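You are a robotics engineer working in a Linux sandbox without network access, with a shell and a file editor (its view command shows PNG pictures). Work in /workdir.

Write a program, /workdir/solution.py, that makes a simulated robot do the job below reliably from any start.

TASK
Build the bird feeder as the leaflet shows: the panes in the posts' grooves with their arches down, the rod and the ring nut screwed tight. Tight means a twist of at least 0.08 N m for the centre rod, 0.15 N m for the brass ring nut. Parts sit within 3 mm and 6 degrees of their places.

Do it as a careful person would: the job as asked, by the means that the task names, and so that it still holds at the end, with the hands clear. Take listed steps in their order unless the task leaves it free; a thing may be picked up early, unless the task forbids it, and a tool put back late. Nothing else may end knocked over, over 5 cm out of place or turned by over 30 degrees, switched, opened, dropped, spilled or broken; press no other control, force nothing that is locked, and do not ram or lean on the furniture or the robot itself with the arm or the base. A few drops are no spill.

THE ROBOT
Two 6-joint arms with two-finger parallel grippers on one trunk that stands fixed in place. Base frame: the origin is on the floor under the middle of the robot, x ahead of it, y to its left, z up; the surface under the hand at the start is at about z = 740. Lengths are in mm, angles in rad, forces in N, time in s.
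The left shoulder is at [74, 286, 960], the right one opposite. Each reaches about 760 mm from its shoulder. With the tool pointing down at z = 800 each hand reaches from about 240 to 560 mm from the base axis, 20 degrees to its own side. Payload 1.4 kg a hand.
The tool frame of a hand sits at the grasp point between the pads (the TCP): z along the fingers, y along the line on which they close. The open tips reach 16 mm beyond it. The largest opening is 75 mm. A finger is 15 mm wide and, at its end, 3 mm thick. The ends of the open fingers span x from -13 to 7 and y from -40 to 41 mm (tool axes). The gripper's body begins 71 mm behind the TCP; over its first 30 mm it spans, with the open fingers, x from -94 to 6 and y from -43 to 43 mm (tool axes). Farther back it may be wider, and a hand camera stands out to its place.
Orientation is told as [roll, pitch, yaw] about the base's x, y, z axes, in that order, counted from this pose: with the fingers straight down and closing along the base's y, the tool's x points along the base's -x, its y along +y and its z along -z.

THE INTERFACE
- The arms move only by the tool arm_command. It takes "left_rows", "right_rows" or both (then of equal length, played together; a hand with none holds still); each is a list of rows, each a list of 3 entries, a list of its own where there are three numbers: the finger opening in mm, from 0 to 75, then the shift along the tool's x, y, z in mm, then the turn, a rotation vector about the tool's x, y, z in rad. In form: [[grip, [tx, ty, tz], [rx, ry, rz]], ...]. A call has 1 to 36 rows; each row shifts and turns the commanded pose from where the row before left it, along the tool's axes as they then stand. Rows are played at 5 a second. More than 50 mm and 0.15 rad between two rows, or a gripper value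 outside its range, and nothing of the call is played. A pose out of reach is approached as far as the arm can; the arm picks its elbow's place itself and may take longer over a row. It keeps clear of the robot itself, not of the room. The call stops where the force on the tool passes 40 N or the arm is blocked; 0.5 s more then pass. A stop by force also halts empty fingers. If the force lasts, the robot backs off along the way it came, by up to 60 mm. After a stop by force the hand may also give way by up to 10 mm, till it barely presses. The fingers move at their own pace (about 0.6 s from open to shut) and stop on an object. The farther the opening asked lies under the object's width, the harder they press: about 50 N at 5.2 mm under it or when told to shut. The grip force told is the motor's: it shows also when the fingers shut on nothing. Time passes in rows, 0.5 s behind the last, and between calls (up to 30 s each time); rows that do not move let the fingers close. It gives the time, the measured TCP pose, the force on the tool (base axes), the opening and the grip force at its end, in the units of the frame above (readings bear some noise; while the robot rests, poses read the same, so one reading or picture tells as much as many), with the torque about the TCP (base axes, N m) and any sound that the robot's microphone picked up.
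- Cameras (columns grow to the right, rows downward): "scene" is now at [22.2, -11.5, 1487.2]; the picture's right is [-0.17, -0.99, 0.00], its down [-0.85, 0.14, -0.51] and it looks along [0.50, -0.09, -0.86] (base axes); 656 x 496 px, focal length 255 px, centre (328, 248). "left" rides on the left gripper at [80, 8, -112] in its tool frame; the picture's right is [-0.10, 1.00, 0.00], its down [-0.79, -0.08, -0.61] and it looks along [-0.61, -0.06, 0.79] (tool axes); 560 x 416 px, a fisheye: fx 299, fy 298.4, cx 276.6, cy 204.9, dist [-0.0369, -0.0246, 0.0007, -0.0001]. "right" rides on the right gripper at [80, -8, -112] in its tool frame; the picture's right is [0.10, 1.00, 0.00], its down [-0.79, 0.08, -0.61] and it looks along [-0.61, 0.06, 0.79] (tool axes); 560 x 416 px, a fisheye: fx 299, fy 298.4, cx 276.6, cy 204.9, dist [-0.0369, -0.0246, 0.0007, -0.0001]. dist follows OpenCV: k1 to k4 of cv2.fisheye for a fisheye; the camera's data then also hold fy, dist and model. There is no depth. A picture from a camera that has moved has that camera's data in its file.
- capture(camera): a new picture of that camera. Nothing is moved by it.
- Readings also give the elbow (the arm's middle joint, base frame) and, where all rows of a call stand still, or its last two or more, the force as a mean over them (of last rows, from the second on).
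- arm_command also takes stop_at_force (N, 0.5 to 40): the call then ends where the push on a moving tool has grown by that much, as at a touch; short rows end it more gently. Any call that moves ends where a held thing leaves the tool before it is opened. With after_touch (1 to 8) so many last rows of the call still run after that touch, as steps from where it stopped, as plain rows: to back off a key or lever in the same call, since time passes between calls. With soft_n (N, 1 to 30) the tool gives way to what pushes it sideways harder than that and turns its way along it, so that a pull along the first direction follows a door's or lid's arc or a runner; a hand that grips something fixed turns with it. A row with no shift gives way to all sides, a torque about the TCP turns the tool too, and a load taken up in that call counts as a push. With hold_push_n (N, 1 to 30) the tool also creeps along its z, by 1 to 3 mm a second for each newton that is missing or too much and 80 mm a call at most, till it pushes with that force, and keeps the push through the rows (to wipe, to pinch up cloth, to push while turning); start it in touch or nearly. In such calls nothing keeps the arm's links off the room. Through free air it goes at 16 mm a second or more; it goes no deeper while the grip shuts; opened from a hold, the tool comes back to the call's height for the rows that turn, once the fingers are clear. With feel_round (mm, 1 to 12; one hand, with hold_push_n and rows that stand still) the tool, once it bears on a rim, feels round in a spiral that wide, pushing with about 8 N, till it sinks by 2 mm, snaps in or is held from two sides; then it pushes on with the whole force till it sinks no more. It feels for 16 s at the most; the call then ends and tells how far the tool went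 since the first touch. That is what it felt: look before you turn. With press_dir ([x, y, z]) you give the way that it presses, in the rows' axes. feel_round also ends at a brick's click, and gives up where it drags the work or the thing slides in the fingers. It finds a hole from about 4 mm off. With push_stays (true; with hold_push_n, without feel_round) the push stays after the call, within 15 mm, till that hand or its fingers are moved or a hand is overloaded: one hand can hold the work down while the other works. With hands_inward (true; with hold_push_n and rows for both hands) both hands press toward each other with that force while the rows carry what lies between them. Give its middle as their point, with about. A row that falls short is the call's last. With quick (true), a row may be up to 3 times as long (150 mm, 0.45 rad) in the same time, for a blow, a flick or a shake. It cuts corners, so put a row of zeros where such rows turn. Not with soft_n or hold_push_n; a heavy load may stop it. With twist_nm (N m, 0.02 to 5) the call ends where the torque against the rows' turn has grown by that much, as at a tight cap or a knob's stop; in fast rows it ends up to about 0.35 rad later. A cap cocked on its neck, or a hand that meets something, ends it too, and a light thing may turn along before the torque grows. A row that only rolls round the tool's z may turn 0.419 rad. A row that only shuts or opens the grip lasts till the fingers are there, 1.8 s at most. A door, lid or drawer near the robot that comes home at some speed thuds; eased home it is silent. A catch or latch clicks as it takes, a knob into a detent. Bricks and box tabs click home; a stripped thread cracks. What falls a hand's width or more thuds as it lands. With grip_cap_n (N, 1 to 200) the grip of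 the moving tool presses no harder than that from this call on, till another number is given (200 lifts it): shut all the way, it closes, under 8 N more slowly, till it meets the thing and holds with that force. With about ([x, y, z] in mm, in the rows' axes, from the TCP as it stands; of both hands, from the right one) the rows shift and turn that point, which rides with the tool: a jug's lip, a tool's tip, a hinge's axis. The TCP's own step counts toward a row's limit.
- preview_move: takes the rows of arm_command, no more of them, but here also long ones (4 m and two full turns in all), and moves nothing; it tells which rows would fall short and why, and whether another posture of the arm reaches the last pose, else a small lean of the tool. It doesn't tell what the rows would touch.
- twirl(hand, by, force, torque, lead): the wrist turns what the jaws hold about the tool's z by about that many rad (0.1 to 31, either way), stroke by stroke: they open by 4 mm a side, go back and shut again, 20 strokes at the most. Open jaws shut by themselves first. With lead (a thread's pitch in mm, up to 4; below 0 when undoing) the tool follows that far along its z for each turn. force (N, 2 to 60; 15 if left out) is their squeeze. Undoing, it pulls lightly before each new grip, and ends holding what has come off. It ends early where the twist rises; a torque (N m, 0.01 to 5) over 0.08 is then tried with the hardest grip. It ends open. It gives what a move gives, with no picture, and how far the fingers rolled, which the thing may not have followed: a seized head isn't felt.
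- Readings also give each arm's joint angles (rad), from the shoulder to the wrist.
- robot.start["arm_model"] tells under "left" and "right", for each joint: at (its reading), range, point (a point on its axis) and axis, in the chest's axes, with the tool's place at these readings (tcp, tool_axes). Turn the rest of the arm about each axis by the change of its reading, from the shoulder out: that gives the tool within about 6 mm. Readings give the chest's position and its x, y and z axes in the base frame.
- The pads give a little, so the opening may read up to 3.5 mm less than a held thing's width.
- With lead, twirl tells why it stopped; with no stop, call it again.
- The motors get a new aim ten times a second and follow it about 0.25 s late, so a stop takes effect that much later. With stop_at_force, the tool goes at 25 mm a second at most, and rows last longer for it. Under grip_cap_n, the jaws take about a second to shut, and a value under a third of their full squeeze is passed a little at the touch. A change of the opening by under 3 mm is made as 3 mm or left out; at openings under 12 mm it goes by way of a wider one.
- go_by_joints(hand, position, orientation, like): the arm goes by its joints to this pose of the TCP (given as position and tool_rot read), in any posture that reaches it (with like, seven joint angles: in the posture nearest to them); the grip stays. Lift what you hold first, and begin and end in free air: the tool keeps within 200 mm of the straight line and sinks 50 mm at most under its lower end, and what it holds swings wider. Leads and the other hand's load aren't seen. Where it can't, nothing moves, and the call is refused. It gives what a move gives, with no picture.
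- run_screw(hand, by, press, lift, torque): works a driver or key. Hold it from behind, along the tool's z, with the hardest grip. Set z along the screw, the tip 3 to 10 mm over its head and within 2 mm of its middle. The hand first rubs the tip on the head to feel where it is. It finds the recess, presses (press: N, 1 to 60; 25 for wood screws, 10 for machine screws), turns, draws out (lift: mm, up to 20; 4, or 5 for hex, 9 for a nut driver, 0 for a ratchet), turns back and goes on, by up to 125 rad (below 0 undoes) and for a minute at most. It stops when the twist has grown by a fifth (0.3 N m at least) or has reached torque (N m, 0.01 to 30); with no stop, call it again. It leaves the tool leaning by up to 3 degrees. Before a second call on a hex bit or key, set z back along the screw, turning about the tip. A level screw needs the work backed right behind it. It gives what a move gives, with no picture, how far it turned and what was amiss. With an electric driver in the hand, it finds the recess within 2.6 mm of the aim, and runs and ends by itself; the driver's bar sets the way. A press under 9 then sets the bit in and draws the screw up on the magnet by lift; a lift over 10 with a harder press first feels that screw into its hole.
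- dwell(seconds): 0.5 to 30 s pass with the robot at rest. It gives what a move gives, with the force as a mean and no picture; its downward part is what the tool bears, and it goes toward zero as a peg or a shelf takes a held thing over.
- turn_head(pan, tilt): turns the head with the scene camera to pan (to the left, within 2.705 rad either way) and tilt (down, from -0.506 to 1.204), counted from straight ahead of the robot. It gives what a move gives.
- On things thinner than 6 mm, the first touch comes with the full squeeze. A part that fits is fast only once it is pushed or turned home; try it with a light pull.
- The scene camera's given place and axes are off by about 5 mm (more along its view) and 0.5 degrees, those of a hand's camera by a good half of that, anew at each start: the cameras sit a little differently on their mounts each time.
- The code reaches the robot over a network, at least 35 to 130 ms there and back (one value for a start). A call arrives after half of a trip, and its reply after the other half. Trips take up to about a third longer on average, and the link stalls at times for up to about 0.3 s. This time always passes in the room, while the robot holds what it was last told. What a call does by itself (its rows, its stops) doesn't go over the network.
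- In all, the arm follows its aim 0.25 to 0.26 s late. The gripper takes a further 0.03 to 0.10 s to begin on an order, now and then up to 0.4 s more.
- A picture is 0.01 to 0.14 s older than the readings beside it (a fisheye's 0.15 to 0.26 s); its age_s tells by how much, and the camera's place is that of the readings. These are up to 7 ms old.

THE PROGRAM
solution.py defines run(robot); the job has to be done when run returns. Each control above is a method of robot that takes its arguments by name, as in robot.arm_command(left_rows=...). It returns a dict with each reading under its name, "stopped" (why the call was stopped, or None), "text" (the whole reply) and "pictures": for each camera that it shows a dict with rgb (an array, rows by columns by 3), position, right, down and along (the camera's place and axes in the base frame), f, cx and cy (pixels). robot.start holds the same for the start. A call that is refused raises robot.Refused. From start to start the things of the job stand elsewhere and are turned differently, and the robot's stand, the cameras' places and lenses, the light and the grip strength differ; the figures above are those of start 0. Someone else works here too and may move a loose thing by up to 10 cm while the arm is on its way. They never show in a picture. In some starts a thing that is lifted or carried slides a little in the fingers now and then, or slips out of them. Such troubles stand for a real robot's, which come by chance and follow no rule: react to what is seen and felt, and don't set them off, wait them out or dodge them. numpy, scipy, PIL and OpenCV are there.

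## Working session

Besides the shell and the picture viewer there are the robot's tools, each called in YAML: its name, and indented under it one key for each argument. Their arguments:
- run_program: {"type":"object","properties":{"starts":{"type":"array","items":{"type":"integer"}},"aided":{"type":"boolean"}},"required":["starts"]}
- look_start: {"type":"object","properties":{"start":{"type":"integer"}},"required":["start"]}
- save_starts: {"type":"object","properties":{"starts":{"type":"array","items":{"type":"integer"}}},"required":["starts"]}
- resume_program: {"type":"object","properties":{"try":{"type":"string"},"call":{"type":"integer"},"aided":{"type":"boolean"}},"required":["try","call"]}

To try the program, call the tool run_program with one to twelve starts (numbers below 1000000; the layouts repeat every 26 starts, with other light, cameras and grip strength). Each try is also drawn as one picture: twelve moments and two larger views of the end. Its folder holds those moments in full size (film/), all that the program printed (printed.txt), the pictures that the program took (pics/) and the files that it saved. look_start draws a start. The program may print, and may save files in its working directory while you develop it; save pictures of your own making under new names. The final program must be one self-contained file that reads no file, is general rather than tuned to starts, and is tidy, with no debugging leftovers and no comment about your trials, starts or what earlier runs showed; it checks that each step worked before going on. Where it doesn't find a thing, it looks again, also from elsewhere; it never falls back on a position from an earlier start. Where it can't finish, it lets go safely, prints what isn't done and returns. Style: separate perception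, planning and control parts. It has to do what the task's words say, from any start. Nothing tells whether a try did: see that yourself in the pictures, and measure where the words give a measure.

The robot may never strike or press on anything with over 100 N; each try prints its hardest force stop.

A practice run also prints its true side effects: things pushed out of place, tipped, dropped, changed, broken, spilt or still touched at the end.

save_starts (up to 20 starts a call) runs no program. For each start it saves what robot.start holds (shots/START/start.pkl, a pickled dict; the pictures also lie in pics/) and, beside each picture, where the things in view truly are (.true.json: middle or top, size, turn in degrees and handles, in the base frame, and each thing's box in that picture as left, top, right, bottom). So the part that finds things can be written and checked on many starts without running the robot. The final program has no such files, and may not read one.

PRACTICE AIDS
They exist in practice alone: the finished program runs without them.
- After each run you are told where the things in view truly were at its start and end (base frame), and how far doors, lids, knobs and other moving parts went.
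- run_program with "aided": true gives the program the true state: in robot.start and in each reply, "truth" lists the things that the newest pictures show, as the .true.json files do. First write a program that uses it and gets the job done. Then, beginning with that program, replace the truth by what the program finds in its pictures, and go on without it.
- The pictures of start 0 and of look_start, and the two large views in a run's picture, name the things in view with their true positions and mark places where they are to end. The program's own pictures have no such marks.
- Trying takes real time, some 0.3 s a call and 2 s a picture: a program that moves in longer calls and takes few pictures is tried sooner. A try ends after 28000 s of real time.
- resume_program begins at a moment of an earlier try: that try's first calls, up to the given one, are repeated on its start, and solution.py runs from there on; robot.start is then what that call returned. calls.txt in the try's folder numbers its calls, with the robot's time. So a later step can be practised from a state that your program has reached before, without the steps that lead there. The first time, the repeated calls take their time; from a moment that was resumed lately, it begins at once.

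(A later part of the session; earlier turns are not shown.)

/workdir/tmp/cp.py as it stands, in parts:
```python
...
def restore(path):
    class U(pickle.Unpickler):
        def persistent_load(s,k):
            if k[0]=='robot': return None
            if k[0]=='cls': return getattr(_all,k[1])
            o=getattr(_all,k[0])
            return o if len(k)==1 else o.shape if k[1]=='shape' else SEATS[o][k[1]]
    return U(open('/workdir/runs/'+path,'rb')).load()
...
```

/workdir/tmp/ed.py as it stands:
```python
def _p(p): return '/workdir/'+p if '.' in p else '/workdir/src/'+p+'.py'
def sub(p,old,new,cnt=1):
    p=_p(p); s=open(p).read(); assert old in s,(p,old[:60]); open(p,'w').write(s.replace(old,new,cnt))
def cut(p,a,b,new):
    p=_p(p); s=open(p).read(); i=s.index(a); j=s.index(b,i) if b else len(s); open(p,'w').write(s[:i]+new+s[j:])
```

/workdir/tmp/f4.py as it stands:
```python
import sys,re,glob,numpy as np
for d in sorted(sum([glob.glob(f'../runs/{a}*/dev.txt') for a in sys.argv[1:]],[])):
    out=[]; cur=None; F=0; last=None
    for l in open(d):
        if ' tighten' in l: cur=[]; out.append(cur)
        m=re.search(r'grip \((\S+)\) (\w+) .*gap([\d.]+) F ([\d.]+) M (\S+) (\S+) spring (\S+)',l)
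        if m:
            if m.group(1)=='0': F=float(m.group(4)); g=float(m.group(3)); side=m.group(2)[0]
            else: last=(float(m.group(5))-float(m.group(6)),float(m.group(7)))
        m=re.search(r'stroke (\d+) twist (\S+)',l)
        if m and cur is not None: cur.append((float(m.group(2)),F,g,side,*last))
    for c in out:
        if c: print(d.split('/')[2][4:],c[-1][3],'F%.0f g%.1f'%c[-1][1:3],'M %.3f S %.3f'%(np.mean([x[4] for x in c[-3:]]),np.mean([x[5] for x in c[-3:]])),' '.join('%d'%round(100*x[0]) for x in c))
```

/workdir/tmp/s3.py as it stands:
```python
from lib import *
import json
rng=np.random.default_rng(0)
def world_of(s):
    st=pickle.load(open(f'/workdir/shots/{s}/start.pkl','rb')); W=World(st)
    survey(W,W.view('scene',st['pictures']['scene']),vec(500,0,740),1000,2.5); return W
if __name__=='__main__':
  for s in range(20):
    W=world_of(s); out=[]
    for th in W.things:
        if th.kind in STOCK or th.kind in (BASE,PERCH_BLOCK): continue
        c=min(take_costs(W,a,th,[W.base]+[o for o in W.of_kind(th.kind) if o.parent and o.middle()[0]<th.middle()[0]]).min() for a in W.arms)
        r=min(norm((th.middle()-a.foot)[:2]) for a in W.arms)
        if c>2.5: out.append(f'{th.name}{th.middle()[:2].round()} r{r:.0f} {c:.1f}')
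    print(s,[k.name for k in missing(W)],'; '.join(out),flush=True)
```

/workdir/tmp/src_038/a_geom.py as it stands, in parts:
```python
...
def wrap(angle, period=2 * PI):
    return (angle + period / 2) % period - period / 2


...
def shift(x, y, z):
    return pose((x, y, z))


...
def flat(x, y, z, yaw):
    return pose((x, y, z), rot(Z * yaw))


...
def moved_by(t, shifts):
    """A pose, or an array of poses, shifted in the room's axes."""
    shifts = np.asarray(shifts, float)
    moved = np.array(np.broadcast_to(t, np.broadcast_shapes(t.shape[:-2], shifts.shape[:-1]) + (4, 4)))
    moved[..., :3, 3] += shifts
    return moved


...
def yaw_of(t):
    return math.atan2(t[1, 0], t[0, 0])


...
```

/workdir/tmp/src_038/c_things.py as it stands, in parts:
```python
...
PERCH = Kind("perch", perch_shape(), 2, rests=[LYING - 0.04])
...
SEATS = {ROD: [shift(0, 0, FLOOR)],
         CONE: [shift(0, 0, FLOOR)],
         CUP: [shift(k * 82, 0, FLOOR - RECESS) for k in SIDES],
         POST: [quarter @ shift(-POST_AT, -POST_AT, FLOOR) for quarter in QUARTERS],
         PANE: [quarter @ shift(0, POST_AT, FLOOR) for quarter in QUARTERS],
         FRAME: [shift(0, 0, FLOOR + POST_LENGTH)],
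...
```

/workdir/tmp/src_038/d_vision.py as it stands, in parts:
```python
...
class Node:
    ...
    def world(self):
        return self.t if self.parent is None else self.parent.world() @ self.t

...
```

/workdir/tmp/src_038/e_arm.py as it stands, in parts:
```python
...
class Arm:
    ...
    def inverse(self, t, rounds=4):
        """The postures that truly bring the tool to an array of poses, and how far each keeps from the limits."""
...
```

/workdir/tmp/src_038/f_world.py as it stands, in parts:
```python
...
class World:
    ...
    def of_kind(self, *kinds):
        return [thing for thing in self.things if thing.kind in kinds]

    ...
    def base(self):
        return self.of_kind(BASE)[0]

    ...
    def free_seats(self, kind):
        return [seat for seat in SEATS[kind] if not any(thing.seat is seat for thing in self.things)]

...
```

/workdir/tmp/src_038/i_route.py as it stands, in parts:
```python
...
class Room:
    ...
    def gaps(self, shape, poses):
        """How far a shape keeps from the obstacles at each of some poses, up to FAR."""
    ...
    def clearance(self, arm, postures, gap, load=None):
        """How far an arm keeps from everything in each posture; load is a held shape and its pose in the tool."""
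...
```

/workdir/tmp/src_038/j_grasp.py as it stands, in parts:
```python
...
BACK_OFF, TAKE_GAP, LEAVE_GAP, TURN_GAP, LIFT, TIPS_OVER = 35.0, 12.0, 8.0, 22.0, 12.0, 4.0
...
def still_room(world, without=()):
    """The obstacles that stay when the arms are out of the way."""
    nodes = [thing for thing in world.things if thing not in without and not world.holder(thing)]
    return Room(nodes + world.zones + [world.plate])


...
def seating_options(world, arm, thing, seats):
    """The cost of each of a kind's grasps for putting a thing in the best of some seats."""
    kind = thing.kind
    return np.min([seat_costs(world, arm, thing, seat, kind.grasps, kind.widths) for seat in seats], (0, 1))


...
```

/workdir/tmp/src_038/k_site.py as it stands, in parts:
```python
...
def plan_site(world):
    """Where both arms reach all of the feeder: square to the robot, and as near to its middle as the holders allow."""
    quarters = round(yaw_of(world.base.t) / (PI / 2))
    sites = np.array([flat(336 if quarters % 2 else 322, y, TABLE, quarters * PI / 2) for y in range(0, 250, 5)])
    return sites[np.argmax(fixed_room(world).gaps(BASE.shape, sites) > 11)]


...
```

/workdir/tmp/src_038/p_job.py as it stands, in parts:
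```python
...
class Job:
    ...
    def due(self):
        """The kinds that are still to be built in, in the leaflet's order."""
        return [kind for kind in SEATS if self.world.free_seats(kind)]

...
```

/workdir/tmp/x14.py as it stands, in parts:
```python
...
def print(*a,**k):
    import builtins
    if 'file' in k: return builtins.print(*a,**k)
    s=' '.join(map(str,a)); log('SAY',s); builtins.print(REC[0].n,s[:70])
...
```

```bash
cd /workdir/tmp; export OMP_NUM_THREADS=1; cat > g1.py <<'E'
from cp import *
for run,cpn in (('038_start20',807),('038_start58',None),('038_start22',None)):
    import glob
    cps=sorted(glob.glob(f'/workdir/runs/{run}/cp*.pkl'))
    for c in cps[::-1]:
        J=restore(c[14:]); W=J.world
        if W.free_seats(PERCH): break
    print(run,c[-10:],W.base.t[:3,3],yaw_of(W.base.t),[ (W.base.world()@s)[:3,3] for s in W.free_seats(PERCH)], W.arms[0].low,W.arms[0].high)
    th=[t for t in W.of_kind(PERCH) if t.seat is None][0]
    seat=min(SEATS[PERCH],key=lambda s:(W.base.world()@s)[0,3])
    t0=W.base.t.copy()
    for dx in (0,4,8,12,20,30):
        W.base.t=shift(dx,0,0)@t0
        o=[seating_options(W,a,th,[seat]) for a in W.arms]
        print(dx,[(np.isfinite(x).sum(),round(x.min(),2)) for x in o])
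    W.base.t=t0
    kind=PERCH
    for arm in W.arms:
        t=W.base.world()@seat@shift(0,0,kind.fall); grasps=kind.seat_spins[:,None]@kind.grasps
        rise=kind.entry-kind.fall+LIFT
        tools=(t@grasps).reshape(-1,4,4)
        stages=[tools,tools@shift(0,0,-BACK_OFF),moved_by(tools,rise*Z)]
        q,m=arm.inverse(stages,1)
        ok=np.flatnonzero(m.min(0)>0.03)
        room=still_room(W,[th]); gaps=np.broadcast_to(kind.widths+LEAVE_GAP,grasps.shape[:-2]).ravel()
        cl=np.array([room.clearance(arm,q[i][ok],gaps[ok]) for i in range(3)])
        b=np.argsort(-cl.min(0))[:5]
        print(arm.name,len(ok),'rise',rise)
        for i in b: print('  ',cl[:,i],m[:,ok[i]],q[0,ok[i]],tools[ok[i],:3,2],tools[ok[i],:3,0])
E
python3 g1.py
```

```text
038_start20 cp1738.pkl [317.993 105.155 739.718] 3.139120981340608 [array([204.945, 105.419, 778.578])] [-2.583 -1.536  0.035 -1.536  0.035 -2.059] [3.019 2.059 2.7   1.536 3.107 2.059]
0 [(np.int64(0), np.float64(inf)), (np.int64(0), np.float64(inf))]
4 [(np.int64(6), np.float64(0.93)), (np.int64(6), np.float64(1.16))]
8 [(np.int64(6), np.float64(0.49)), (np.int64(6), np.float64(0.52))]
12 [(np.int64(6), np.float64(0.46)), (np.int64(6), np.float64(0.49))]
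20 [(np.int64(23), np.float64(0.45)), (np.int64(15), np.float64(0.44))]
30 [(np.int64(23), np.float64(0.45)), (np.int64(15), np.float64(0.4))]
left 354 rise 23.0
   [-2.955  9.303  5.031] [0.26  0.31  0.305] [ 0.868  0.107  2.44   0.508  1.431 -0.72 ] [ 0.001 -0.198 -0.98 ] [ 0.003  0.98  -0.198]
   [-2.959  9.262  4.111] [0.116 0.158 0.164] [ 0.76  -0.011  2.584  0.353  1.273 -0.797] [ 0.    -0.389 -0.921] [ 0.003  0.921 -0.389]
   [-2.974  9.26   4.098] [0.158 0.193 0.204] [ 0.814  0.031  2.542  0.338  1.288 -0.743] [ 0.    -0.389 -0.921] [ 0.003  0.921 -0.389]
   [-2.983  9.28   5.055] [0.312 0.358 0.355] [ 0.911  0.15   2.388  0.511  1.437 -0.677] [ 0.001 -0.198 -0.98 ] [ 0.003  0.98  -0.198]
   [-2.997  9.247  4.077] [0.203 0.233 0.248] [ 0.862  0.073  2.497  0.328  1.302 -0.695] [ 0.    -0.389 -0.921] [ 0.003  0.921 -0.389]
right 385 rise 23.0
   [-3.791  8.423  3.268] [0.652 0.661 0.634] [ 1.17   0.628  1.694  0.54   1.406 -0.304] [ 0.002  0.39  -0.921] [-0.002 -0.921 -0.39 ]
   [-3.819  8.399  3.241] [0.695 0.703 0.678] [ 1.154  0.577  1.781  0.507  1.4   -0.32 ] [ 0.002  0.39  -0.921] [-0.002 -0.921 -0.39 ]
   [-3.842  8.382  5.193] [0.501 0.492 0.481] [ 1.201  0.786  1.392  0.869  1.484 -0.294] [ 0.002  0.199 -0.98 ] [-0.002 -0.98  -0.199]
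   [-3.846  8.376  3.217] [0.736 0.742 0.719] [ 1.137  0.527  1.863  0.477  1.394 -0.336] [ 0.002  0.39  -0.921] [-0.002 -0.921 -0.39 ]
   [-3.873  8.355  5.187] [0.554 0.545 0.535] [ 1.187  0.726  1.499  0.822  1.482 -0.308] [ 0.002  0.199 -0.98 ] [-0.002 -0.98  -0.199]
038_start58 cp1806.pkl [318.606   2.921 739.783] 3.1289443253096123 [array([205.568,   4.316, 778.646])] [-2.583 -1.536  0.035 -1.536  0.035 -2.059] [3.019 2.059 2.7   1.536 3.107 2.059]
0 [(np.int64(0), np.float64(inf)), (np.int64(0), np.float64(inf))]
4 [(np.int64(8), np.float64(0.81)), (np.int64(9), np.float64(0.79))]
8 [(np.int64(9), np.float64(0.45)), (np.int64(9), np.float64(0.49))]
12 [(np.int64(9), np.float64(0.45)), (np.int64(9), np.float64(0.47))]
20 [(np.int64(20), np.float64(0.43)), (np.int64(21), np.float64(0.43))]
30 [(np.int64(20), np.float64(0.42)), (np.int64(20), np.float64(0.43))]
left 440 rise 23.0
   [-2.595  9.526  4.387] [0.4   0.413 0.441] [ 1.048  0.214  2.3    0.266  1.343 -0.525] [-0.004 -0.389 -0.921] [ 0.012  0.921 -0.389]
   [-2.706  9.386  5.885] [0.601 0.635 0.64 ] [ 1.105  0.342  2.099  0.509  1.45  -0.498] [-0.001 -0.198 -0.98 ] [ 0.013  0.98  -0.198]
   [-2.813  9.309  4.17 ] [0.462 0.471 0.501] [ 1.076  0.26   2.238  0.276  1.353 -0.498] [-0.004 -0.389 -0.921] [ 0.012  0.921 -0.389]
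   [-2.92   9.172  5.868] [0.672 0.703 0.71 ] [ 1.128  0.389  2.028  0.53   1.454 -0.475] [-0.001 -0.198 -0.98 ] [ 0.013  0.98  -0.198]
   [-3.031  9.091  3.952] [0.527 0.532 0.565] [ 1.102  0.306  2.173  0.29   1.362 -0.474] [-0.004 -0.389 -0.921] [ 0.012  0.921 -0.389]
right 441 rise 23.0
   [-2.607  9.197  5.294] [0.672 0.643 0.654] [ 1.205  0.595  1.735  0.774  1.552 -0.313] [ 0.001  0.001 -1.   ] [-0.013 -1.    -0.001]
   [-2.712  9.711  5.584] [0.73  0.759 0.768] [ 1.169  0.433  1.97   0.515  1.477 -0.34 ] [ 0.004  0.2   -0.98 ] [-0.012 -0.98  -0.2  ]
   [-2.809  9.572  4.332] [0.509 0.514 0.548] [ 1.126  0.298  2.191  0.248  1.389 -0.359] [ 0.006  0.39  -0.921] [-0.011 -0.921 -0.39 ]
   [-2.832  8.971  5.274] [0.716 0.676 0.697] [ 1.189  0.543  1.821  0.739  1.552 -0.329] [ 0.001  0.001 -1.   ] [-0.013 -1.    -0.001]
   [-2.94   9.483  5.564] [0.655 0.686 0.694] [ 1.15   0.384  2.045  0.491  1.473 -0.359] [ 0.004  0.2   -0.98 ] [-0.012 -0.98  -0.2  ]
038_start22 cp0675.pkl [325.767   0.867 740.108] 0.008582710286808007 [array([438.735,   1.767, 779.191])] [-2.583 -1.536  0.035 -1.536  0.035 -2.059] [3.019 2.059 2.7   1.536 3.107 2.059]
0 [(np.int64(9), np.float64(0.66)), (np.int64(9), np.float64(0.72))]
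4 [(np.int64(9), np.float64(0.65)), (np.int64(9), np.float64(0.71))]
8 [(np.int64(19), np.float64(0.64)), (np.int64(20), np.float64(0.7))]
12 [(np.int64(18), np.float64(0.64)), (np.int64(20), np.float64(0.7))]
20 [(np.int64(18), np.float64(0.63)), (np.int64(21), np.float64(0.7))]
30 [(np.int64(36), np.float64(0.63)), (np.int64(40), np.float64(0.69))]
left 410 rise 23.0
   [ 2.228 13.705 10.32 ] [0.687 0.567 0.609] [ 1.1    0.555  1.821  0.849  1.58  -0.425] [ 0.001  0.002 -1.   ] [-0.009  1.     0.002]
   [ 2.152 14.492 10.447] [0.663 0.692 0.699] [ 1.052  0.404  2.037  0.608  1.483 -0.462] [ 0.002 -0.197 -0.98 ] [-0.008  0.98  -0.197]
   [ 1.946 13.707 10.454] [0.654 0.536 0.577] [ 1.119  0.604  1.738  0.882  1.58  -0.405] [ 0.001  0.002 -1.   ] [-0.009  1.     0.002]
   [ 1.849 14.493 10.447] [0.734 0.762 0.77 ] [ 1.076  0.45   1.966  0.631  1.487 -0.439] [ 0.002 -0.197 -0.98 ] [-0.008  0.98  -0.197]
   [ 1.663 13.717 10.588] [0.617 0.502 0.542] [ 1.137  0.655  1.65   0.919  1.579 -0.387] [ 0.001  0.002 -1.   ] [-0.009  1.     0.002]
right 453 rise 23.0
   [ 1.719 14.008 10.412] [0.676 0.647 0.658] [ 1.208  0.58   1.742  0.747  1.537 -0.366] [ 0.001  0.002 -1.   ] [ 0.009 -1.    -0.002]
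   [ 1.604 14.819 10.81 ] [0.725 0.754 0.763] [ 1.171  0.421  1.975  0.49   1.458 -0.394] [-0.001  0.2   -0.98 ] [ 0.009 -0.98  -0.2  ]
   [ 1.404 13.963 10.565] [0.718 0.69  0.7  ] [ 1.192  0.529  1.827  0.714  1.537 -0.383] [ 0.001  0.002 -1.   ] [ 0.009 -1.    -0.002]
   [ 1.29  14.766 10.923] [0.651 0.683 0.69 ] [ 1.151  0.372  2.049  0.466  1.455 -0.414] [-0.001  0.2   -0.98 ] [ 0.009 -0.98  -0.2  ]
   [ 1.088 13.938 10.718] [0.759 0.728 0.741] [ 1.173  0.48   1.907  0.682  1.537 -0.401] [ 0.001  0.002 -1.   ] [ 0.009 -1.    -0.002]
```

```bash
cd /workdir/tmp; export OMP_NUM_THREADS=1; cat > g2.py <<'E'
from cp import *
import glob
for run in sys.argv[1:]:
    seen=set()
    for c in sorted(glob.glob(f'/workdir/runs/{run}/cp*.pkl')):
        J=restore(c[14:]); W=J.world
        if not J.due() or W.base.t[0,3]>345 or abs(wrap(4*yaw_of(W.base.t)))>0.4: continue
        kind=J.due()[0]
        if kind in seen and len(W.free_seats(kind))>1: continue
        seen.add(kind)
        ths=[t for t in W.of_kind(kind) if t.seat is None]
        if not ths: continue
        th=ths[0]; t0=W.base.t.copy()
        for seat in W.free_seats(kind):
            row=[]
            for x in (316,322,328,334,340,346,352):
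                W.base.t=moved_by(t0,X*(x-t0[0,3]))
                o=[seating_options(W,a,th,[seat]) for a in W.arms]
                row.append('%3d/%-3d%4.1f'%(np.isfinite(o[0]).sum(),np.isfinite(o[1]).sum(),min(9.9,min(map(np.min,o)))))
            W.base.t=t0
            print(run[-2:],'%-6s'%kind.name,len(W.free_seats(kind)),'%4d %4d'%tuple(((W.base.world()@seat)[:3,3]-t0[:3,3])[:2]),' |'.join(row))
E
python3 g2.py 038_start20 > /tmp/a.txt & python3 g2.py 038_start22 > /tmp/b.txt; wait; cat /tmp/a.txt /tmp/b.txt
```

```text
20 rod    1    0    0  43/31  0.2 | 43/31  0.2 | 43/30  0.2 | 44/31  0.2 | 43/30  0.2 | 42/29  0.2 | 42/27  0.2
20 cone   1    0    0  14/12  0.6 | 14/12  0.6 | 14/12  0.6 | 14/12  0.6 | 14/12  0.6 | 14/12  0.6 | 14/12  0.6
20 cup    2   81    0  20/12  0.4 | 20/11  0.4 | 20/11  0.4 | 20/10  0.4 | 20/9   0.4 | 20/10  0.4 | 20/10  0.4
20 cup    2  -82    0  14/13  0.6 | 14/13  0.5 | 14/13  0.5 | 14/13  0.5 | 15/13  0.5 | 16/13  0.5 | 17/14  0.5
20 cup    1  -82    0  14/14  0.6 | 14/14  0.5 | 14/13  0.5 | 14/13  0.5 | 15/13  0.5 | 16/13  0.5 | 17/15  0.5
20 post   4   44   45  59/2   0.2 | 60/0   0.2 | 60/0   0.2 | 61/0   0.2 | 61/2   0.2 | 61/2   0.2 | 61/2   0.2
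20 post   4  -45   44  53/12  0.3 | 53/12  0.3 | 53/12  0.3 | 53/11  0.3 | 53/11  0.3 | 53/12  0.3 | 52/12  0.3
20 post   4  -44  -45  15/33  0.2 | 15/32  0.2 | 15/33  0.2 | 15/30  0.2 | 15/31  0.2 | 15/32  0.2 | 15/34  0.2
20 post   4   45  -44  15/28  0.2 | 15/27  0.2 | 15/27  0.2 | 14/27  0.2 | 14/25  0.2 | 14/25  0.2 | 13/25  0.2
20 post   1   45   44  59/0   0.2 | 60/0   0.2 | 60/0   0.2 | 61/0   0.2 | 61/1   0.2 | 61/1   0.2 | 60/1   0.2
20 pane   4    0  -45   4/5   0.7 |  4/5   0.7 |  4/5   0.7 |  5/5   0.7 |  6/7   0.7 |  8/8   0.7 |  9/10  0.7
20 pane   4   44    0  16/12  0.6 | 16/12  0.6 | 16/12  0.6 | 16/12  0.6 | 16/12  0.6 | 16/12  0.6 | 16/12  0.6
20 pane   4    0   44   5/4   0.9 |  5/4   0.8 |  5/2   0.8 |  7/2   0.8 |  8/3   0.8 | 10/4   0.7 | 11/6   0.7
20 pane   4  -45    0  13/16  0.6 | 13/16  0.6 | 13/16  0.6 | 13/16  0.6 | 13/17  0.6 | 13/17  0.6 | 14/17  0.6
20 pane   1    0   44   5/4   0.9 |  5/3   0.9 |  5/1   0.8 |  7/1   0.8 |  8/3   0.8 | 10/4   0.8 | 11/6   0.7
20 frame  1    0    0  54/48  0.4 | 54/48  0.4 | 54/47  0.4 | 54/44  0.4 | 54/42  0.4 | 54/39  0.4 | 54/36  0.4
20 perch  4    0  -83  11/57  0.4 | 12/60  0.4 | 11/63  0.4 | 11/61  0.4 | 12/64  0.4 | 11/71  0.4 | 11/72  0.4
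20 perch  4  112    0  52/10  0.4 | 52/9   0.4 | 50/8   0.4 | 46/7   0.4 | 44/6   0.4 | 44/5   0.4 | 44/5   0.4
20 perch  4    0   82  45/0   0.4 | 47/0   0.4 | 51/0   0.4 | 52/0   0.4 | 51/0   0.4 | 57/0   0.3 | 59/0   0.3
20 perch  4 -113    0   0/0   9.9 |  9/4   0.9 |  9/7   0.5 | 21/15  0.5 | 23/15  0.4 | 23/15  0.4 | 24/15  0.4
20 perch  1 -113    0   0/0   9.9 |  9/6   0.9 |  9/6   0.5 | 21/15  0.5 | 23/15  0.4 | 23/15  0.4 | 24/15  0.4
20 perch  1 -113    0   0/0   9.9 |  6/6   0.9 |  6/6   0.5 | 22/15  0.5 | 23/15  0.4 | 23/15  0.4 | 24/15  0.4
22 rod    1    0    0  43/47  0.2 | 42/47  0.2 | 41/46  0.2 | 42/46  0.2 | 41/46  0.2 | 41/45  0.2 | 39/44  0.2
22 cone   1    0    0  13/13  0.6 | 13/13  0.6 | 13/13  0.6 | 13/13  0.6 | 13/12  0.6 | 13/12  0.6 | 13/12  0.6
22 cup    2  -81    0  14/18  0.6 | 14/18  0.5 | 15/18  0.5 | 15/18  0.5 | 15/18  0.5 | 15/18  0.5 | 15/18  0.5
22 cup    2   82    0  19/20  0.4 | 19/20  0.4 | 19/20  0.4 | 19/20  0.4 | 19/19  0.4 | 19/19  0.4 | 19/19  0.4
22 cup    1  -81    0  14/19  0.6 | 15/19  0.5 | 15/19  0.5 | 15/18  0.5 | 15/18  0.5 | 15/18  0.5 | 15/18  0.5
22 post   4  -45  -44  14/20  0.2 | 12/20  0.2 | 12/21  0.2 | 12/22  0.2 | 12/22  0.2 | 14/25  0.2 | 13/25  0.2
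22 post   4   44  -45   7/41  0.2 |  7/43  0.2 |  5/43  0.2 |  5/43  0.2 |  5/44  0.2 |  5/45  0.2 |  5/46  0.2
22 post   4   45   44  35/9   0.2 | 34/9   0.2 | 35/9   0.2 | 41/10  0.2 | 44/10  0.2 | 43/10  0.2 | 45/10  0.2
22 post   4  -44   45  23/15  0.2 | 23/15  0.2 | 26/15  0.2 | 27/15  0.2 | 27/14  0.2 | 28/17  0.2 | 28/17  0.2
22 post   1  -44   44  23/15  0.2 | 23/15  0.2 | 27/15  0.2 | 27/15  0.2 | 27/14  0.2 | 28/17  0.2 | 28/16  0.2
22 pane   4    0   44   5/5   0.6 |  5/5   0.6 |  5/5   0.6 |  7/6   0.6 |  8/7   0.6 | 10/10  0.5 | 11/12  0.5
22 pane   4  -45    0  13/15  0.7 | 13/15  0.7 | 13/15  0.7 | 13/15  0.7 | 13/15  0.7 | 13/15  0.7 | 13/15  0.7
22 pane   4    0  -45   4/5   0.7 |  4/5   0.7 |  4/5   0.7 |  4/6   0.7 |  6/7   0.7 |  7/9   0.7 |  9/10  0.7
22 pane   4   44    0  16/12  0.6 | 16/12  0.6 | 16/12  0.6 | 16/12  0.6 | 16/12  0.6 | 16/12  0.6 | 16/12  0.6
22 pane   1    0  -45   5/5   0.7 |  4/5   0.7 |  4/5   0.7 |  5/6   0.7 |  6/7   0.7 |  8/9   0.7 |  9/10  0.7
22 frame  1    0    0  34/43  0.4 | 31/41  0.4 | 31/41  0.4 | 29/38  0.4 | 27/34  0.4 | 25/33  0.4 | 23/30  0.4
22 perch  4    0   82  55/2   0.4 | 57/2   0.4 | 60/2   0.4 | 60/2   0.4 | 60/3   0.4 | 65/3   0.3 | 66/4   0.4
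22 perch  4 -113    0   0/0   9.9 |  9/9   0.8 |  9/9   0.4 | 19/20  0.4 | 18/20  0.4 | 18/21  0.4 | 18/21  0.4
22 perch  4    0  -83   1/51  0.4 |  2/53  0.4 |  1/57  0.4 |  2/58  0.4 |  3/58  0.4 |  3/59  0.4 |  5/60  0.4
22 perch  4  112    0  29/39  0.4 | 29/39  0.4 | 23/39  0.4 | 23/37  0.4 | 22/37  0.4 | 22/38  0.4 | 21/38  0.4
22 perch  1  112    0  26/40  0.4 | 29/42  0.4 | 23/38  0.4 | 22/39  0.4 | 21/41  0.4 | 21/38  0.4 | 21/37  0.4
22 roof   1    0    0  17/27  0.4 | 17/26  0.4 | 17/26  0.4 | 16/25  0.4 | 16/24  0.4 | 16/23  0.4 | 16/23  0.4
22 washer 1    0    0  17/19  0.4 | 17/19  0.4 | 17/19  0.4 | 17/19  0.4 | 17/19  0.4 | 17/19  0.4 | 17/19  0.4
22 nut    1    0    0  33/55  0.3 | 33/53  0.3 | 33/54  0.3 | 34/56  0.3 | 34/46  0.3 | 34/39  0.3 | 30/37  0.3
```

```bash
cd /workdir/tmp; export OMP_NUM_THREADS=1; sed -n '1,3p;400,404p' ../runs/038_start21/calls.txt | cut -c1-300; ls ../runs/038_start21 | grep -v cp0; ls ../runs/038_start21/pics | wc -l; python3 f4.py 038 | cut -c1-250; sed -n 1,30p kin.py; ls ../shots | tr '\n' ' '
```

```text
1 4.3 s arm_command
2 8.4 s arm_command
3 9.7 s turn_head
400 830.8 s arm_command
401 832.9 s arm_command
402 834.3 s arm_command
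403 834.5 s capture
404 834.6 s capture
calls.txt
dev.txt
dv
film
film.png
log.pkl
pics
printed.txt
solution.py
498
start20 l F60 g12.7 M 0.093 S 0.150 0 2 4 2 4 4 3 0 5 2 8 11 15 11
start21 l F51 g12.8 M 0.077 S 0.110 0 4 4 1 2 4 5 1 1 -3 16 15
start21 l F51 g25.2 M 0.160 S 0.223 -2 0 3 2 3 -1 2 2 8 4 10 44
start22 r F56 g12.7 M 0.130 S 0.083 3 4 5 2 2 -1 1 0 2 4 26
start22 r F56 g24.9 M 0.180 S 0.157 4 0 -2 3 3 2 2 3 6 2 10 38
start23 r F55 g12.7 M 0.157 S 0.187 0 1 -2 3 6 0 0 0 7 0 26 26
start23 r F54 g25.1 M 0.160 S 0.160 3 -2 2 2 2 5 5 2 0 3 9 36
start24 l F50 g12.9 M 0.110 S 0.133 2 7 2 0 3 3 2 2 2 2 6 18 12
start24 l F50 g25.1 M 0.240 S 0.270 1 6 4 2 3 4 3 3 -1 2 6 4 2 4 4 3 20 19 38
start25 l F55 g12.7 M 0.143 S 0.093 -1 6 -1 -1 1 0 2 4 2 9 10 16
start25 l F55 g25.1 M 0.200 S 0.197 4 4 -1 0 4 -1 4 5 1 2 2 28 30
start53 l F56 g12.6 M 0.087 S 0.133 5 4 3 -1 1 7 3 1 1 3 1 6 14 13
start53 l F56 g24.8 M 0.190 S 0.250 2 -1 2 1 2 0 -2 -1 1 3 2 24 41
start56 r F60 g12.5 M 0.143 S 0.113 -2 2 -1 -1 2 3 3 5 0 1 5 10 11 6 11 4 24
start56 r F60 g24.9 M 0.283 S 0.313 4 3 4 8 0 1 4 1 2 0 1 0 6 4 1 3 6 1 2 2 2 0 1 1 6 2 3 0 4 0 14 22 38 26 26
start57 l F55 g12.6 M 0.100 S 0.150 3 8 4 4 1 6 5 -1 5 5 28
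start57 l F55 g25.0 M 0.210 S 0.303 6 2 0 3 6 4 7 0 -1 2 2 6 0 5 -1 3 1 3 8 4 3 0 3 1 2 3 3 2 26 49
start58 r F54 g12.6 M 0.173 S 0.170 -2 -2 3 4 4 4 2 2 4 2 23 27
start60 l F57 g12.5 M 0.120 S 0.160 2 2 2 0 4 2 5 5 -1 1 14 10 18
start60 l F57 g24.8 M 0.177 S 0.210 -1 3 1 2 0 3 4 2 3 -1 9 50
start61 l F52 g12.8 M 0.123 S 0.107 1 2 3 0 1 6 0 -1 2 0 14 10 10
start61 l F52 g25.0 M 0.143 S 0.163 3 5 2 2 1 -1 -1 1 2 0 7 38
"""kinematic harness: kin.py START [seed] -- runs the planning of the whole job with a perfect robot"""
from cp import *
import _all,json,os,traceback
from s3 import world_of
NAMES={'green perch':PERCH,'seed cone':CONE,'feeder base':BASE}
class Fake:
    class Refused(Exception): pass
LOG=[]; ROWS=[0]; WIDTH={}
def setq(arm,q,gap=None):
    arm.q=q.copy()
    if gap is not None: arm.gap=gap
    for j,a,x in zip(arm.joints,arm.axes,q): j.t=turn(a*x)
    for f,s in zip(arm.fingers,(1,-1)): f.t=shift(0,s*arm.gap/2,0)
def play(self,arm,postures,**o):
    q=arm.q
    for stop,_ in self._rows(arm,postures): q=np.clip(q,stop-self.DRAG,stop+self.DRAG); ROWS[0]+=1; self.aims[arm]=stop
    ROWS[0]+=3; setq(arm,q,self.grips[arm] or WIDTH.get(arm,0))
Driver.play=play
class V:
    def __init__(s,n): s.n=n
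    def eye(s): return s.n.world()[:3,3]
Driver.look=lambda s,n: V((s.world.left if n=='left' else s.world.right).camera)
Driver.turn_head=lambda *a: None
def measure(s,view,thing,*a,**k):
    s.estimate.doubt(thing,(.1,.1,.1,.001,.001,.001),True); return True
Fitter.check_hold=lambda s:0; World.try_fit=lambda s,*a,**k: Sighting(99,1,1,0,0,None,None)
World.rival=lambda s,v,t,p:(0,t.t)
World.measure=measure; World.measure_held=measure; World.unsure=lambda s,n,r=None: math.sqrt(s.estimate.covariance[s.estimate.slots[n],s.estimate.slots[n]][0,0])
World.take_bearings=lambda s,v,a: [t for t in s.of_kind(BASE) if measure(s,v,t)]
_all.rediscover=lambda w,v,t: measure(w,v,t)
0 1 10 11 12 13 14 15 16 17 18 19 2 3 4 5 6 7 8 9 
```

```bash
cd /workdir; cat src/o_fit.py
```

```text
# ======================================================================================================================
# Control: fitting and screwing
# ======================================================================================================================

class Fitter:
    """Puts the thing that an arm holds into a seat, while the other hand's camera watches from the side.

    goal is the thing's pose in the seat, in the base's frame.
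    """

    HOVER, MOST_BIAS = 2.5, vec(8, 8, 8, 0.04, 0.04, 0.04)
    RISES, WIND_UPS = (5, 12, 18, 18, 13, 8, 4, 1.5, 0), (0, 0, 1, 0.5, 0, 0, 0, 0, 0)
    TRIES = [(0, 0), (0, 0), (0, 0), (0, 1), (0, -1), (1, 0), (-1, 0)]
    JOSTLE, UNSEATED = vec(0.4, 0.4, 0, 0.001, 0.001, 0.03), vec(3, 3, 5, 0.08, 0.08, 0.08)

    def __init__(self, hands, arm, seat, goal):
        self.hands, self.world, self.driver = hands, hands.world, hands.driver
        self.arm, self.onlookers, self.thing, self.kind = arm, [arm], arm.held, arm.held.kind
        self.seat, self.goal, self.bias, self.shown = seat, goal, np.zeros(6), 0.0
        self.mates = [mate for mate in self.world.of_kind(self.kind.mate)
                      if mate.seat is not None and norm((mate.seat - goal)[:2, 3]) < 70]

    def place(self, height):
        """Where the thing should be at some height over its seat, given how its mates stand."""
        t = self.goal @ shift(0, 0, height)
        if not self.mates:
            return t
        drawn = np.array([mate.seat[:3, 3] - t[:3, 3] for mate in self.mates]) * (1, 1, 0)
        moves = np.array([(mate.t - mate.seat) @ (0, 0, min(t[2, 3] - FLOOR, mate.shape.high[2]), 1)
                          for mate in self.mates])[:, :3] * (1, 1, 0)
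        return moved_by(spun(t, t[:3, 3], cross(drawn, moves)[:, 2].sum() / ((drawn ** 2).sum() + 1)), moves.mean(0))

    def tool(self, height):
        return self.world.base.world() @ self.place(height) @ step(self.bias) @ inv(self.thing.t)

    def height(self):
        return relative(self.thing, self.world.base)[2, 3] - self.goal[2, 3]

    def error(self, height):
        return offset(self.place(height), relative(self.thing, self.world.base))

    def miss(self, height, aside):
        """How far the thing is off its line, in units of its play."""
        error = self.error(height)
        across = np.abs(error[:2] - aside) + (0, self.kind.span * abs(error[5]))
        return max((across / self.kind.play).max(), abs(error[2]) / 1.5)

    def take_in(self, view):
        if self.arm.held:
            self.world.measure_held(view, self.thing)
            self.shown = max(self.shown, self.world.try_fit(view, self.thing).share)
        if self.kind.mate is POST:
            self.world.check_posts(view)
        for mate in self.mates:
            self.world.measure(view, mate)
        if self.arm.held and set(self.mates) & set(self.world.tipped()):
            raise Trouble("a post has tipped over")

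    def sight(self):
        for arm in self.onlookers:
            self.take_in(self.hands.glance(arm)[0])

    def post_witness(self):
        """Sets the other hand's camera, if there is room, where it sees best what the last onlooker sees worst."""
        world, arm, witness, last = self.world, self.arm, self.world.other(self.arm), self.onlookers[-1]
        entry = carry(world.base.world() @ self.goal, Z * (self.kind.catches[0] + self.kind.shape.low[2]))
        depth = unit((entry - last.camera.world()[:3, 3] - 100 * (last is arm) * arm.tool.world()[:3, 0]) * (1, 1, 0))
        low = self.tool(self.kind.fall)
        lowered = [node for tool in (low, low @ shift(0, 0, -BACK_OFF)) for node in
                   arm_nodes(arm, arm.inverse(tool)[0], 60)]

        def wish(postures, sight):
            return travel(postures, witness.q) / 3000 + 1.5 * (sight @ depth) ** 2 + 1.5 * np.abs(sight[:, 2] + 0.35)

        ignoring = [self.thing, world.base] + self.mates
        for point, more in ((entry, []), (entry + 20 * Z, arm.fingers)):
            with contextlib.suppress(Trouble):
                distance = 170 + 0.5 * self.thing.shape.radius
                view = self.hands.look_at(witness, point, distance, ignoring + more, wish, lowered)[0]
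                break
        else:
            return self.hands.park(witness) if last is arm else None
        self.onlookers = [arm, witness]
        self.take_in(view)

    def approach(self):
        self.hands.make_room(self.arm)
        postures, margins = self.arm.inverse([self.tool(self.kind.entry + LIFT * share) for share in (2.5, 2, 1.5, 1)])
        if margins[-1] < 0:
            raise Trouble("the seat is out of the %s arm's reach" % self.arm.name)
        self.driver.go(self.arm, postures[np.argmax(margins >= min(margins[-1], 0.04))])
        self.take_in(self.hands.glance(self.arm)[0])
        self.world.estimate.doubt(self.thing, 0.2 * World.SLIP, axes=inv(self.thing.t))
        self.post_witness()

    def align(self, height, aside):
        """Comes down to a height again and again, till the readings and then the pictures show the thing on its line."""
        for count in range(9):
            self.driver.sink(self.arm, [self.tool(height + rise) for rise in self.RISES], self.WIND_UPS)
            if self.miss(height, aside) < 1 + 0.1 * count or count % 4 == 3:
                self.sight()
                if self.miss(height, aside) < 1.1 + 0.1 * count:
                    return
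            error = self.error(height) - np.r_[aside, 0, 0, 0, 0]
            self.bias = np.clip(self.bias - (0.9 if count == 0 else 0.6) * error, -self.MOST_BIAS, self.MOST_BIAS)
        if self.miss(height, aside) > 4:
            raise Trouble("the %s doesn't come onto its line" % self.thing.name)

    def check_hold(self):
        """Makes sure that the thing has shown plainly in some view; else it isn't held as it is thought to be."""
        if self.shown < (0.45 if self.kind in (CUP, NUT) else 0.6) - 0.08 * self.thing.misses:
            self.hands.distrust(self.thing)
            self.thing.astray = True
            raise Trouble("the %s doesn't show as it is thought to be held" % self.thing.name)

    def probe(self, catch):
        """Goes on down in short steps; tells whether the thing got past a height at which it may catch."""
        for depth in (1.5, 4.0) if self.kind.thread else (1.5, 4.0, 6.5):
            self.driver.sink(self.arm, [self.tool(catch - depth)])
            if self.height() > catch - depth + 2.6:
                return False
        return True

    def stir(self, catch, radius):
        """Slides the thing round in a small circle on what it has caught on; tells whether it then goes on down."""
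        tool, middle = self.tool(catch - 4), self.thing.world()[:3, 3]
        swing = radius / max(self.kind.span, 30) if self.kind.span else 0.0
        tools = [moved_by(spun(tool, middle, swing * math.sin(2 * a)), radius * vec(math.cos(a), math.sin(a), 0))
                 for a in np.linspace(0, 2 * PI, 13)]
        self.driver.follow(self.arm, self.arm.inverse([tool] + tools + [tool])[0], 1.5)
        self.driver.sink(self.arm, [self.tool(catch - 5)])
        return self.height() < catch - 2

    def work_in(self, catch):
        """Stirs the thing in ever wider circles, unless that would upset the posts; tells whether it went on down."""
        return self.kind.mate is not POST and any(self.stir(catch, radius) for radius in (1.0, 1.8, 2.6))

    def get_past(self, catch):
        """Goes down past a height at which the thing may catch; tells whether it did."""
        if self.height() > catch + self.HOVER + 4:
            self.descend(catch + self.HOVER)
        return self.probe(catch) or self.work_in(catch)

    def descend(self, height):
        """Goes down the line to a height, minding how far the thing is off it and how far the arm lags."""
        while self.height() > height + 1:
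            before = self.height()
            goal = max(height, before - 30)
            self.driver.sink(self.arm, [self.tool(h) for h in np.linspace(before, goal, int((before - goal) / 6) + 2)[1:]])
            lag, moved = self.height() - goal, before - self.height() > 0.7
            if lag > (9 if moved else 4) and not self.work_in(self.height()):
                raise Trouble("the %s sticks on its way down" % self.thing.name)
            self.bias[:3] -= np.r_[np.clip(0.6 * self.error(goal)[:2], -1, 1), np.clip(self.height() - goal - 2, 0, 3)]
            if goal == height and lag < (2.5 if moved else 4):
                return

    def run_in_grooves(self):
        """Rocks a pane that has just entered, so that both posts take its edges, and sees halfway down that they did."""
        self.descend(POST_LENGTH - 10)
        tool, across = self.tool(POST_LENGTH - 10), self.thing.world()[:3, 1]
        self.driver.follow(self.arm, self.arm.inverse(moved_by(tool, np.outer((0, 2.2, -2.2, 1.5, -1.5, 0), across)))[0], 1.5)
        self.descend(45)
        views = [self.hands.glance(arm)[0] for arm in self.onlookers]
        for post in self.mates:
            axis = cross(Z, unit(post.t[:3, 3] - self.goal[:3, 3])) @ post.t[:3, :3]
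            leaning = [post.t @ turn(axis * angle) for angle in (0.04, 0.06, 0.08)]
            if sum(self.world.rival(view, post, leaning)[0] for view in views) > 24:
                raise Trouble("the pane pushes a post aside")

    def lower(self):
        kind = self.kind
        self.descend(kind.hover + self.HOVER + self.RISES[0] + 10)
        for count, aside in enumerate(self.TRIES):
            self.align(kind.hover + self.HOVER, 1.3 * kind.play * aside)
            self.check_hold()
            if all(self.get_past(catch) for catch in kind.catches):
                if kind is PANE:
                    self.run_in_grooves()
                self.descend(kind.fall)
                if not kind.fall:
                    self.driver.sink(self.arm, [self.tool(-2.5)])
                return
            self.world.estimate.doubt(self.thing, 0.05 * World.SLIP, axes=inv(self.thing.t))
            for mate in self.mates:
                self.world.estimate.doubt(mate, self.JOSTLE)
            self.driver.glide(self.arm, moved_by(self.arm.tool.world(), (kind.hover + 8 - self.height()) * Z), 8)
            self.sight()
            if count == 1 and self.arm.held:
                self.world.estimate.doubt(self.thing, World.SLIP * (0.2, 1, 0.2, 1, 0.2, 1), axes=inv(self.thing.t))
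                self.post_witness()
        raise Trouble("the %s doesn't go in" % self.thing.name)

    def withdraw(self):
        """Takes the thing straight up and out again, if it is still held."""
        if self.arm.held:
            rise = max(self.kind.entry + LIFT - self.height(), 0)
            self.driver.glide(self.arm, moved_by(self.arm.tool.world(), rise * Z), 8)
            for mate in self.mates:
                self.world.estimate.doubt(mate, self.JOSTLE)
            if self.kind is ROD:
                self.sound()

    def sound(self):
        """Feels for the floor beside the stud with the rod's end, as pictures hardly show how far it has slid."""
        self.bias, aside = np.zeros(6), 18 * unit((self.arm.foot - self.thing.middle()) * (1, 1, 0))
        above = moved_by(self.tool(self.height() + LIFT), aside)
        self.driver.glide(self.arm, moved_by(above, -aside), 8)
        self.driver.glide(self.arm, above, 8)
        for height in np.arange(self.height() - 4, -16, -4):
            self.driver.sink(self.arm, [moved_by(self.tool(height), aside)])
            if self.height() > height + 5:
                self.thing.t = self.thing.t @ shift(0, 0, -self.height())
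                break
        self.driver.glide(self.arm, above, 8)

    def views(self):
        """Yields views of the thing: from where the cameras are, then from other sides."""
        for arm in self.onlookers[::-1]:
            yield self.hands.glance(arm)[0]
        with contextlib.suppress(Trouble):
            for view, _ in self.hands.look_round(self.arm, self.thing, [150 + self.kind.shape.radius] * 2):
                yield view

    def leave(self):
        """Lets go and sees whether the thing has come to sit in its seat."""
        world, thing, votes = self.world, self.thing, []
        self.arm.held = None
        world.stand(thing, world.base, self.goal, self.kind.entry, 0.008)
        self.hands.let_go(self.arm, self.arm.gap + 1)
        world.estimate.doubt(world.base, (0.4, 0.4, 0, 0, 0, 0.003))
        for mate in self.mates:
            world.estimate.doubt(mate, self.JOSTLE)
        for view in self.views():
            too_high = world.rival(view, thing, moved_by(thing.t, np.outer((4, 7, 10), Z)))[0] > 15
            votes.append(-1 if too_high else int(world.measure(view, thing, 0.4)))
            self.take_in(view)
            if len(votes) >= len(self.onlookers) and sum(votes) > 0:
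                break
        else:
            world.estimate.doubt(thing, self.UNSEATED)
            thing.astray = True
            self.hands.find(thing, self.arm)
        if not world.sits(thing, self.seat):
            raise Trouble("the %s doesn't sit in its place" % thing.name)
        thing.seat = self.seat


class Screwer:
    """Screws a thing tight that a fitter has set on its thread; the fingers' squeeze limits the twist."""

    PITCH, PUSH = 1.1, vec(0, 0, -4)

    def __init__(self, hands, thing):
        self.hands, self.world, self.driver = hands, hands.world, hands.driver
        self.thing, self.thread, self.seat = thing, thing.kind.thread, SEATS[thing.kind][0]

    def on_thread(self):
        way, lean = self.world.misfit(self.thing, self.seat)
        return self.thing.started and norm(way[:2]) < 5 and lean < 0.1

    def mount(self):
        """Takes the thing to stand on its thread, as high and as turned as it is thought to be."""
        t = relative(self.thing, self.world.base)
        self.world.stand(self.thing, self.world.base, flat(0, 0, t[2, 3], yaw_of(t)), self.thing.kind.entry, 0.004)

    def start(self, t):
        """Makes a first stroke with the hold that brought the thing to pose t on the base, and lets go."""
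        thing, world = self.thing, self.world
        arm = world.holder(thing)
        with contextlib.suppress(Trouble):
            self.hands.park(world.other(arm))
        tool = world.base.world() @ t @ inv(thing.t)
        postures = plan_stroke(room_for(world, arm), arm, thing, tool, arm.gap + LEAVE_GAP)
        thing.started = True
        with contextlib.suppress(Trouble):
            self.driver.follow(arm, postures, 30, self.PUSH)
            self.driver.follow(arm, postures[[-1, -1]], 30)
        self.mount()
        arm.held = None
        self.hands.let_go(arm, arm.gap + 1, TAKE_GAP)

    def centre(self, hold):
        """Sets the open fingers round the thing, after a look at it."""
        arm, thing = hold.arm, self.thing
        self.world.measure(self.hands.glance(arm)[0], thing)
        tool = moved_by(self.world.base.world() @ hold.grasp, (thing.t[2, 3] * Z))
        if norm((arm.tool.world() - tool)[:3, 3]) > 2:
            self.driver.glide_freely(arm, tool, 10)
        return tool

    def stroke(self, hold, postures):
        """Turns the thing once and goes back; gives the twist that the wrist is relieved of as the fingers open.

        It shows both in the torque reading and in how far the wrist springs forward.
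        """
        arm, driver = hold.arm, self.driver
        driver.grip(arm, 0)
        if abs(arm.gap - hold.width) > 4:
            self.hands.distrust(self.thing)
            self.hands.let_go(arm, hold.width, TURN_GAP)
            raise Trouble("the fingers shut to %.0f mm on the %s" % (arm.gap, self.thing.name))
        driver.follow(arm, postures, 49)
        wound, before = driver.twist(arm), arm.reading
        driver.grip(arm, hold.width + TURN_GAP)
        twist = (wound - driver.twist(arm) + offset(before, arm.reading)[5] * arm.STIFFNESS[5]) / 2
        driver.follow(arm, postures[::-1], 49)
        return twist

    def tight(self, twists):
        """Whether the thing is down and the last strokes' twist is enough; a mean of few readings has to be higher."""
        firm = any(len(twists) >= count and np.mean(twists[-count:]) > self.thread.twist + extra
                   for count, extra in ((2, 0.06), (3, 0.03), (7, 0.01)))
        return firm and self.thing.t[2, 3] < self.seat[2, 3] + 1

    def tighten(self):
        world, thing = self.world, self.thing
        self.mount()
        hold = plan_screwing(world, thing)
        hold.grasp = turn(Z * yaw_of(thing.t)) @ hold.grasp
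        arm, twists, turned = hold.arm, [], 0.0
        self.hands.make_room(arm)
        self.hands.ready(arm, hold.width + TURN_GAP)
        self.driver.go(arm, posture_for(arm, backed_off(arm, world.base.world() @ shift(*thing.t[:3, 3]) @ hold.grasp)))
        while not self.tight(twists):
            postures = plan_stroke(room_for(world, arm, [thing]), arm, thing, self.centre(hold), hold.width + TURN_GAP)
            if turned > 85 or len(postures) < 4:
                self.hands.let_go(arm, hold.width, TURN_GAP)
                raise Trouble("the %s doesn't get tight" % thing.name)
            # The twist that is left at a stroke's end varies with where it ends.
            postures = postures[:len(postures) - min(sum(np.less(twists, self.thread.twist)) % 7, len(postures) // 4)]
            twists.append(self.stroke(hold, postures))
            angle = STROKE_STEP * (len(postures) - 1)
            turned += angle
            height = max(thing.t[2, 3] - self.PITCH * angle / (2 * PI), self.seat[2, 3])
            thing.t = flat(*thing.t[:2, 3], height, yaw_of(thing.t) - angle)
            world.estimate.doubt(thing, (0, 0, 0.3, 0, 0, 0.2))
        self.hands.let_go(arm, hold.width, TURN_GAP)
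        thing.seat = self.seat
```

```bash
cd /workdir/tmp; cat > e53.py <<'E'
from ed import *
sub('k_site','flat(336 if quarters % 2 else 322, y,','flat(336, y,')
E
python3 e53.py; sed -n 30,200p kin.py
```

```text
_all.rediscover=lambda w,v,t: measure(w,v,t)
_co=Hands.close_on
def close_on(s,hold,thing): WIDTH[hold.arm]=hold.width-1; _co(s,hold,thing)
Hands.close_on=close_on
def tighten(s):
    s.thing.t=s.seat.copy(); hold=plan_screwing(s.world,s.thing); s.thing.seat=s.seat; s.hands.make_room(hold.arm)
    s.driver.go(hold.arm,posture_for(hold.arm,backed_off(hold.arm,s.thing.world()@hold.grasp)))
Screwer.tighten=tighten
Hands.search=lambda s,k: True
def td(s,t):
    p=t.kind.settled(t.world()); take_to_lie(s.world,t,shift(0,0,TABLE)@t.kind.resting(p)); measure(s.world,None,t); return True
Hands.track_down=td
if os.path.exists('kinx.py'): exec(open('kinx.py').read())
def tr(cls,n,tag):
    f=getattr(cls,n)
    def g(s,*a):
        LOG.append(tag(s,*a)); return f(s,*a)
    setattr(cls,n,g)
tr(Hands,'take',lambda s,h,t:' '+t.name[:4]+h.arm.name[0].upper()); tr(Hands,'hand_over',lambda *a:'>'); tr(Hands,'put_down',lambda *a:'v'); tr(Hands,'draw',lambda s,a,*b:' rake' if a.held else ' draw'); tr(Hands,'drag',lambda *a:' drag')
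_lo=Fitter.lower
def lower(s):
    if len(s.onlookers)<2: LOG.append('(blind)')
    _lo(s)
Fitter.lower=lower
def insist(self,action,*a):
    for i in range(2):
        try: return action(*a)
        except Trouble as e: LOG.append(' [%s@%s]'%(e,'/'.join(f.name for f in traceback.extract_tb(e.__traceback__)[2:] if f.name not in ('g','go','plan_route','lower','close_on')))); last=e
    raise last
Job.insist=insist
def job_of(s):
    cps=sorted(glob.glob(f'/workdir/runs/02[0569]_start{s}/cp002[0-7].pkl')+glob.glob(f'/workdir/runs/009_start{s}/cp0021.pkl'))
    if cps:
        job=restore(cps[-1].split('runs/')[1]); W=job.world; W.__dict__.setdefault('refuted',[]); W.plate.shape=plate_shape()
        for a in W.arms: a.__dict__.setdefault('pinch',0)
    else:
        r=Fake(); r.start=pickle.load(open(f'/workdir/shots/{s}/start.pkl','rb')); job=Job(r); W=job.world
        survey(W,W.view('scene',r.start['pictures']['scene']),vec(500,0,740),1000,2.5)
        T=json.load(open(f'/workdir/shots/{s}/pics/000_scene.true.json'))['things']
        for k in missing(W):
            for t in T:
                if k.name in t['name'] and not any(norm(o.middle()[:2]-t['centre'][:2])<25 for o in W.of_kind(k)) and len(W.of_kind(k))<WANTED[k]:
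                    th=Thing(k,pose()); rest=k.rests[0][0]; p=flat(0,0,TABLE,np.radians(t['yaw']))@rest
                    p[:2,3]+=np.array(t['centre'][:2])-carry(p,k.shape.middle)[:2]; W.things.append(th); W.lay(th,p,1,.01)
    for th in W.of_kind(CONE,CUP):
        if th.t[2,2]<.9: W.lay(th,flat(*th.middle()[:2],TABLE,0),1,.01)
    for t in W.things: t.__dict__.setdefault("astray",False); t.__dict__.setdefault("started",False); t.__dict__.setdefault("misses",0); t.shape=t.kind.shape
    W.__dict__.setdefault('knocks',[]); job.hands.__dict__.setdefault('misses',collections.Counter())
    job.misfits=0; job.put_off=collections.Counter(); W.zones[0].shape=zone_shape((300,W.sides[0]-VERGE,TABLE),(1200,-1500,950))
    job.driver.robot=Fake(); return job
if __name__=='__main__':
  seed=int(os.environ.get('SEED',0))
  for s in map(int,sys.argv[1:]):
    LOG.clear(); ROWS[0]=0; t0=time.process_time(); job=job_of(s); W=job.world; job.rng=job.hands.rng=np.random.default_rng(seed); miss=[k.name for k in missing(W)]
    try:
        job.insist(job.place_base); LOG.append(' site%s'%np.r_[W.base.t[:2,3],np.degrees(yaw_of(W.base.t))].round())
        job.due=lambda: [k for k in SEATS if len(W.free_seats(k))>len(SEATS[k])-len(W.of_kind(k))]
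        while job.due(): job.insist(job.advance)
        job.clear_hands(); res='OK'
    except Trouble as e: res='FAIL'
    except Exception: res='CRASH'; traceback.print_exc()
    if res!='OK':
        from top import topview
        cv2.imwrite(f'/tmp/kin{s}.png',topview(W,arms=True,label=str(s)))
    print(s,res,miss or '',''.join(LOG),'| sim %d cpu %d'%(ROWS[0]/5,time.process_time()-t0),flush=True)
```

save_starts:
  starts: [20,21,22,23,24,25]

```text
shots/20: start.pkl, pics/000_scene.true.json, pics/000_right.true.json, pics/000_left.true.json
shots/21: start.pkl, pics/000_scene.true.json, pics/000_right.true.json, pics/000_left.true.json
shots/22: start.pkl, pics/000_scene.true.json, pics/000_right.true.json, pics/000_left.true.json
shots/23: start.pkl, pics/000_scene.true.json, pics/000_right.true.json, pics/000_left.true.json
shots/24: start.pkl, pics/000_scene.true.json, pics/000_right.true.json, pics/000_left.true.json
shots/25: start.pkl, pics/000_scene.true.json, pics/000_right.true.json, pics/000_left.true.json
```

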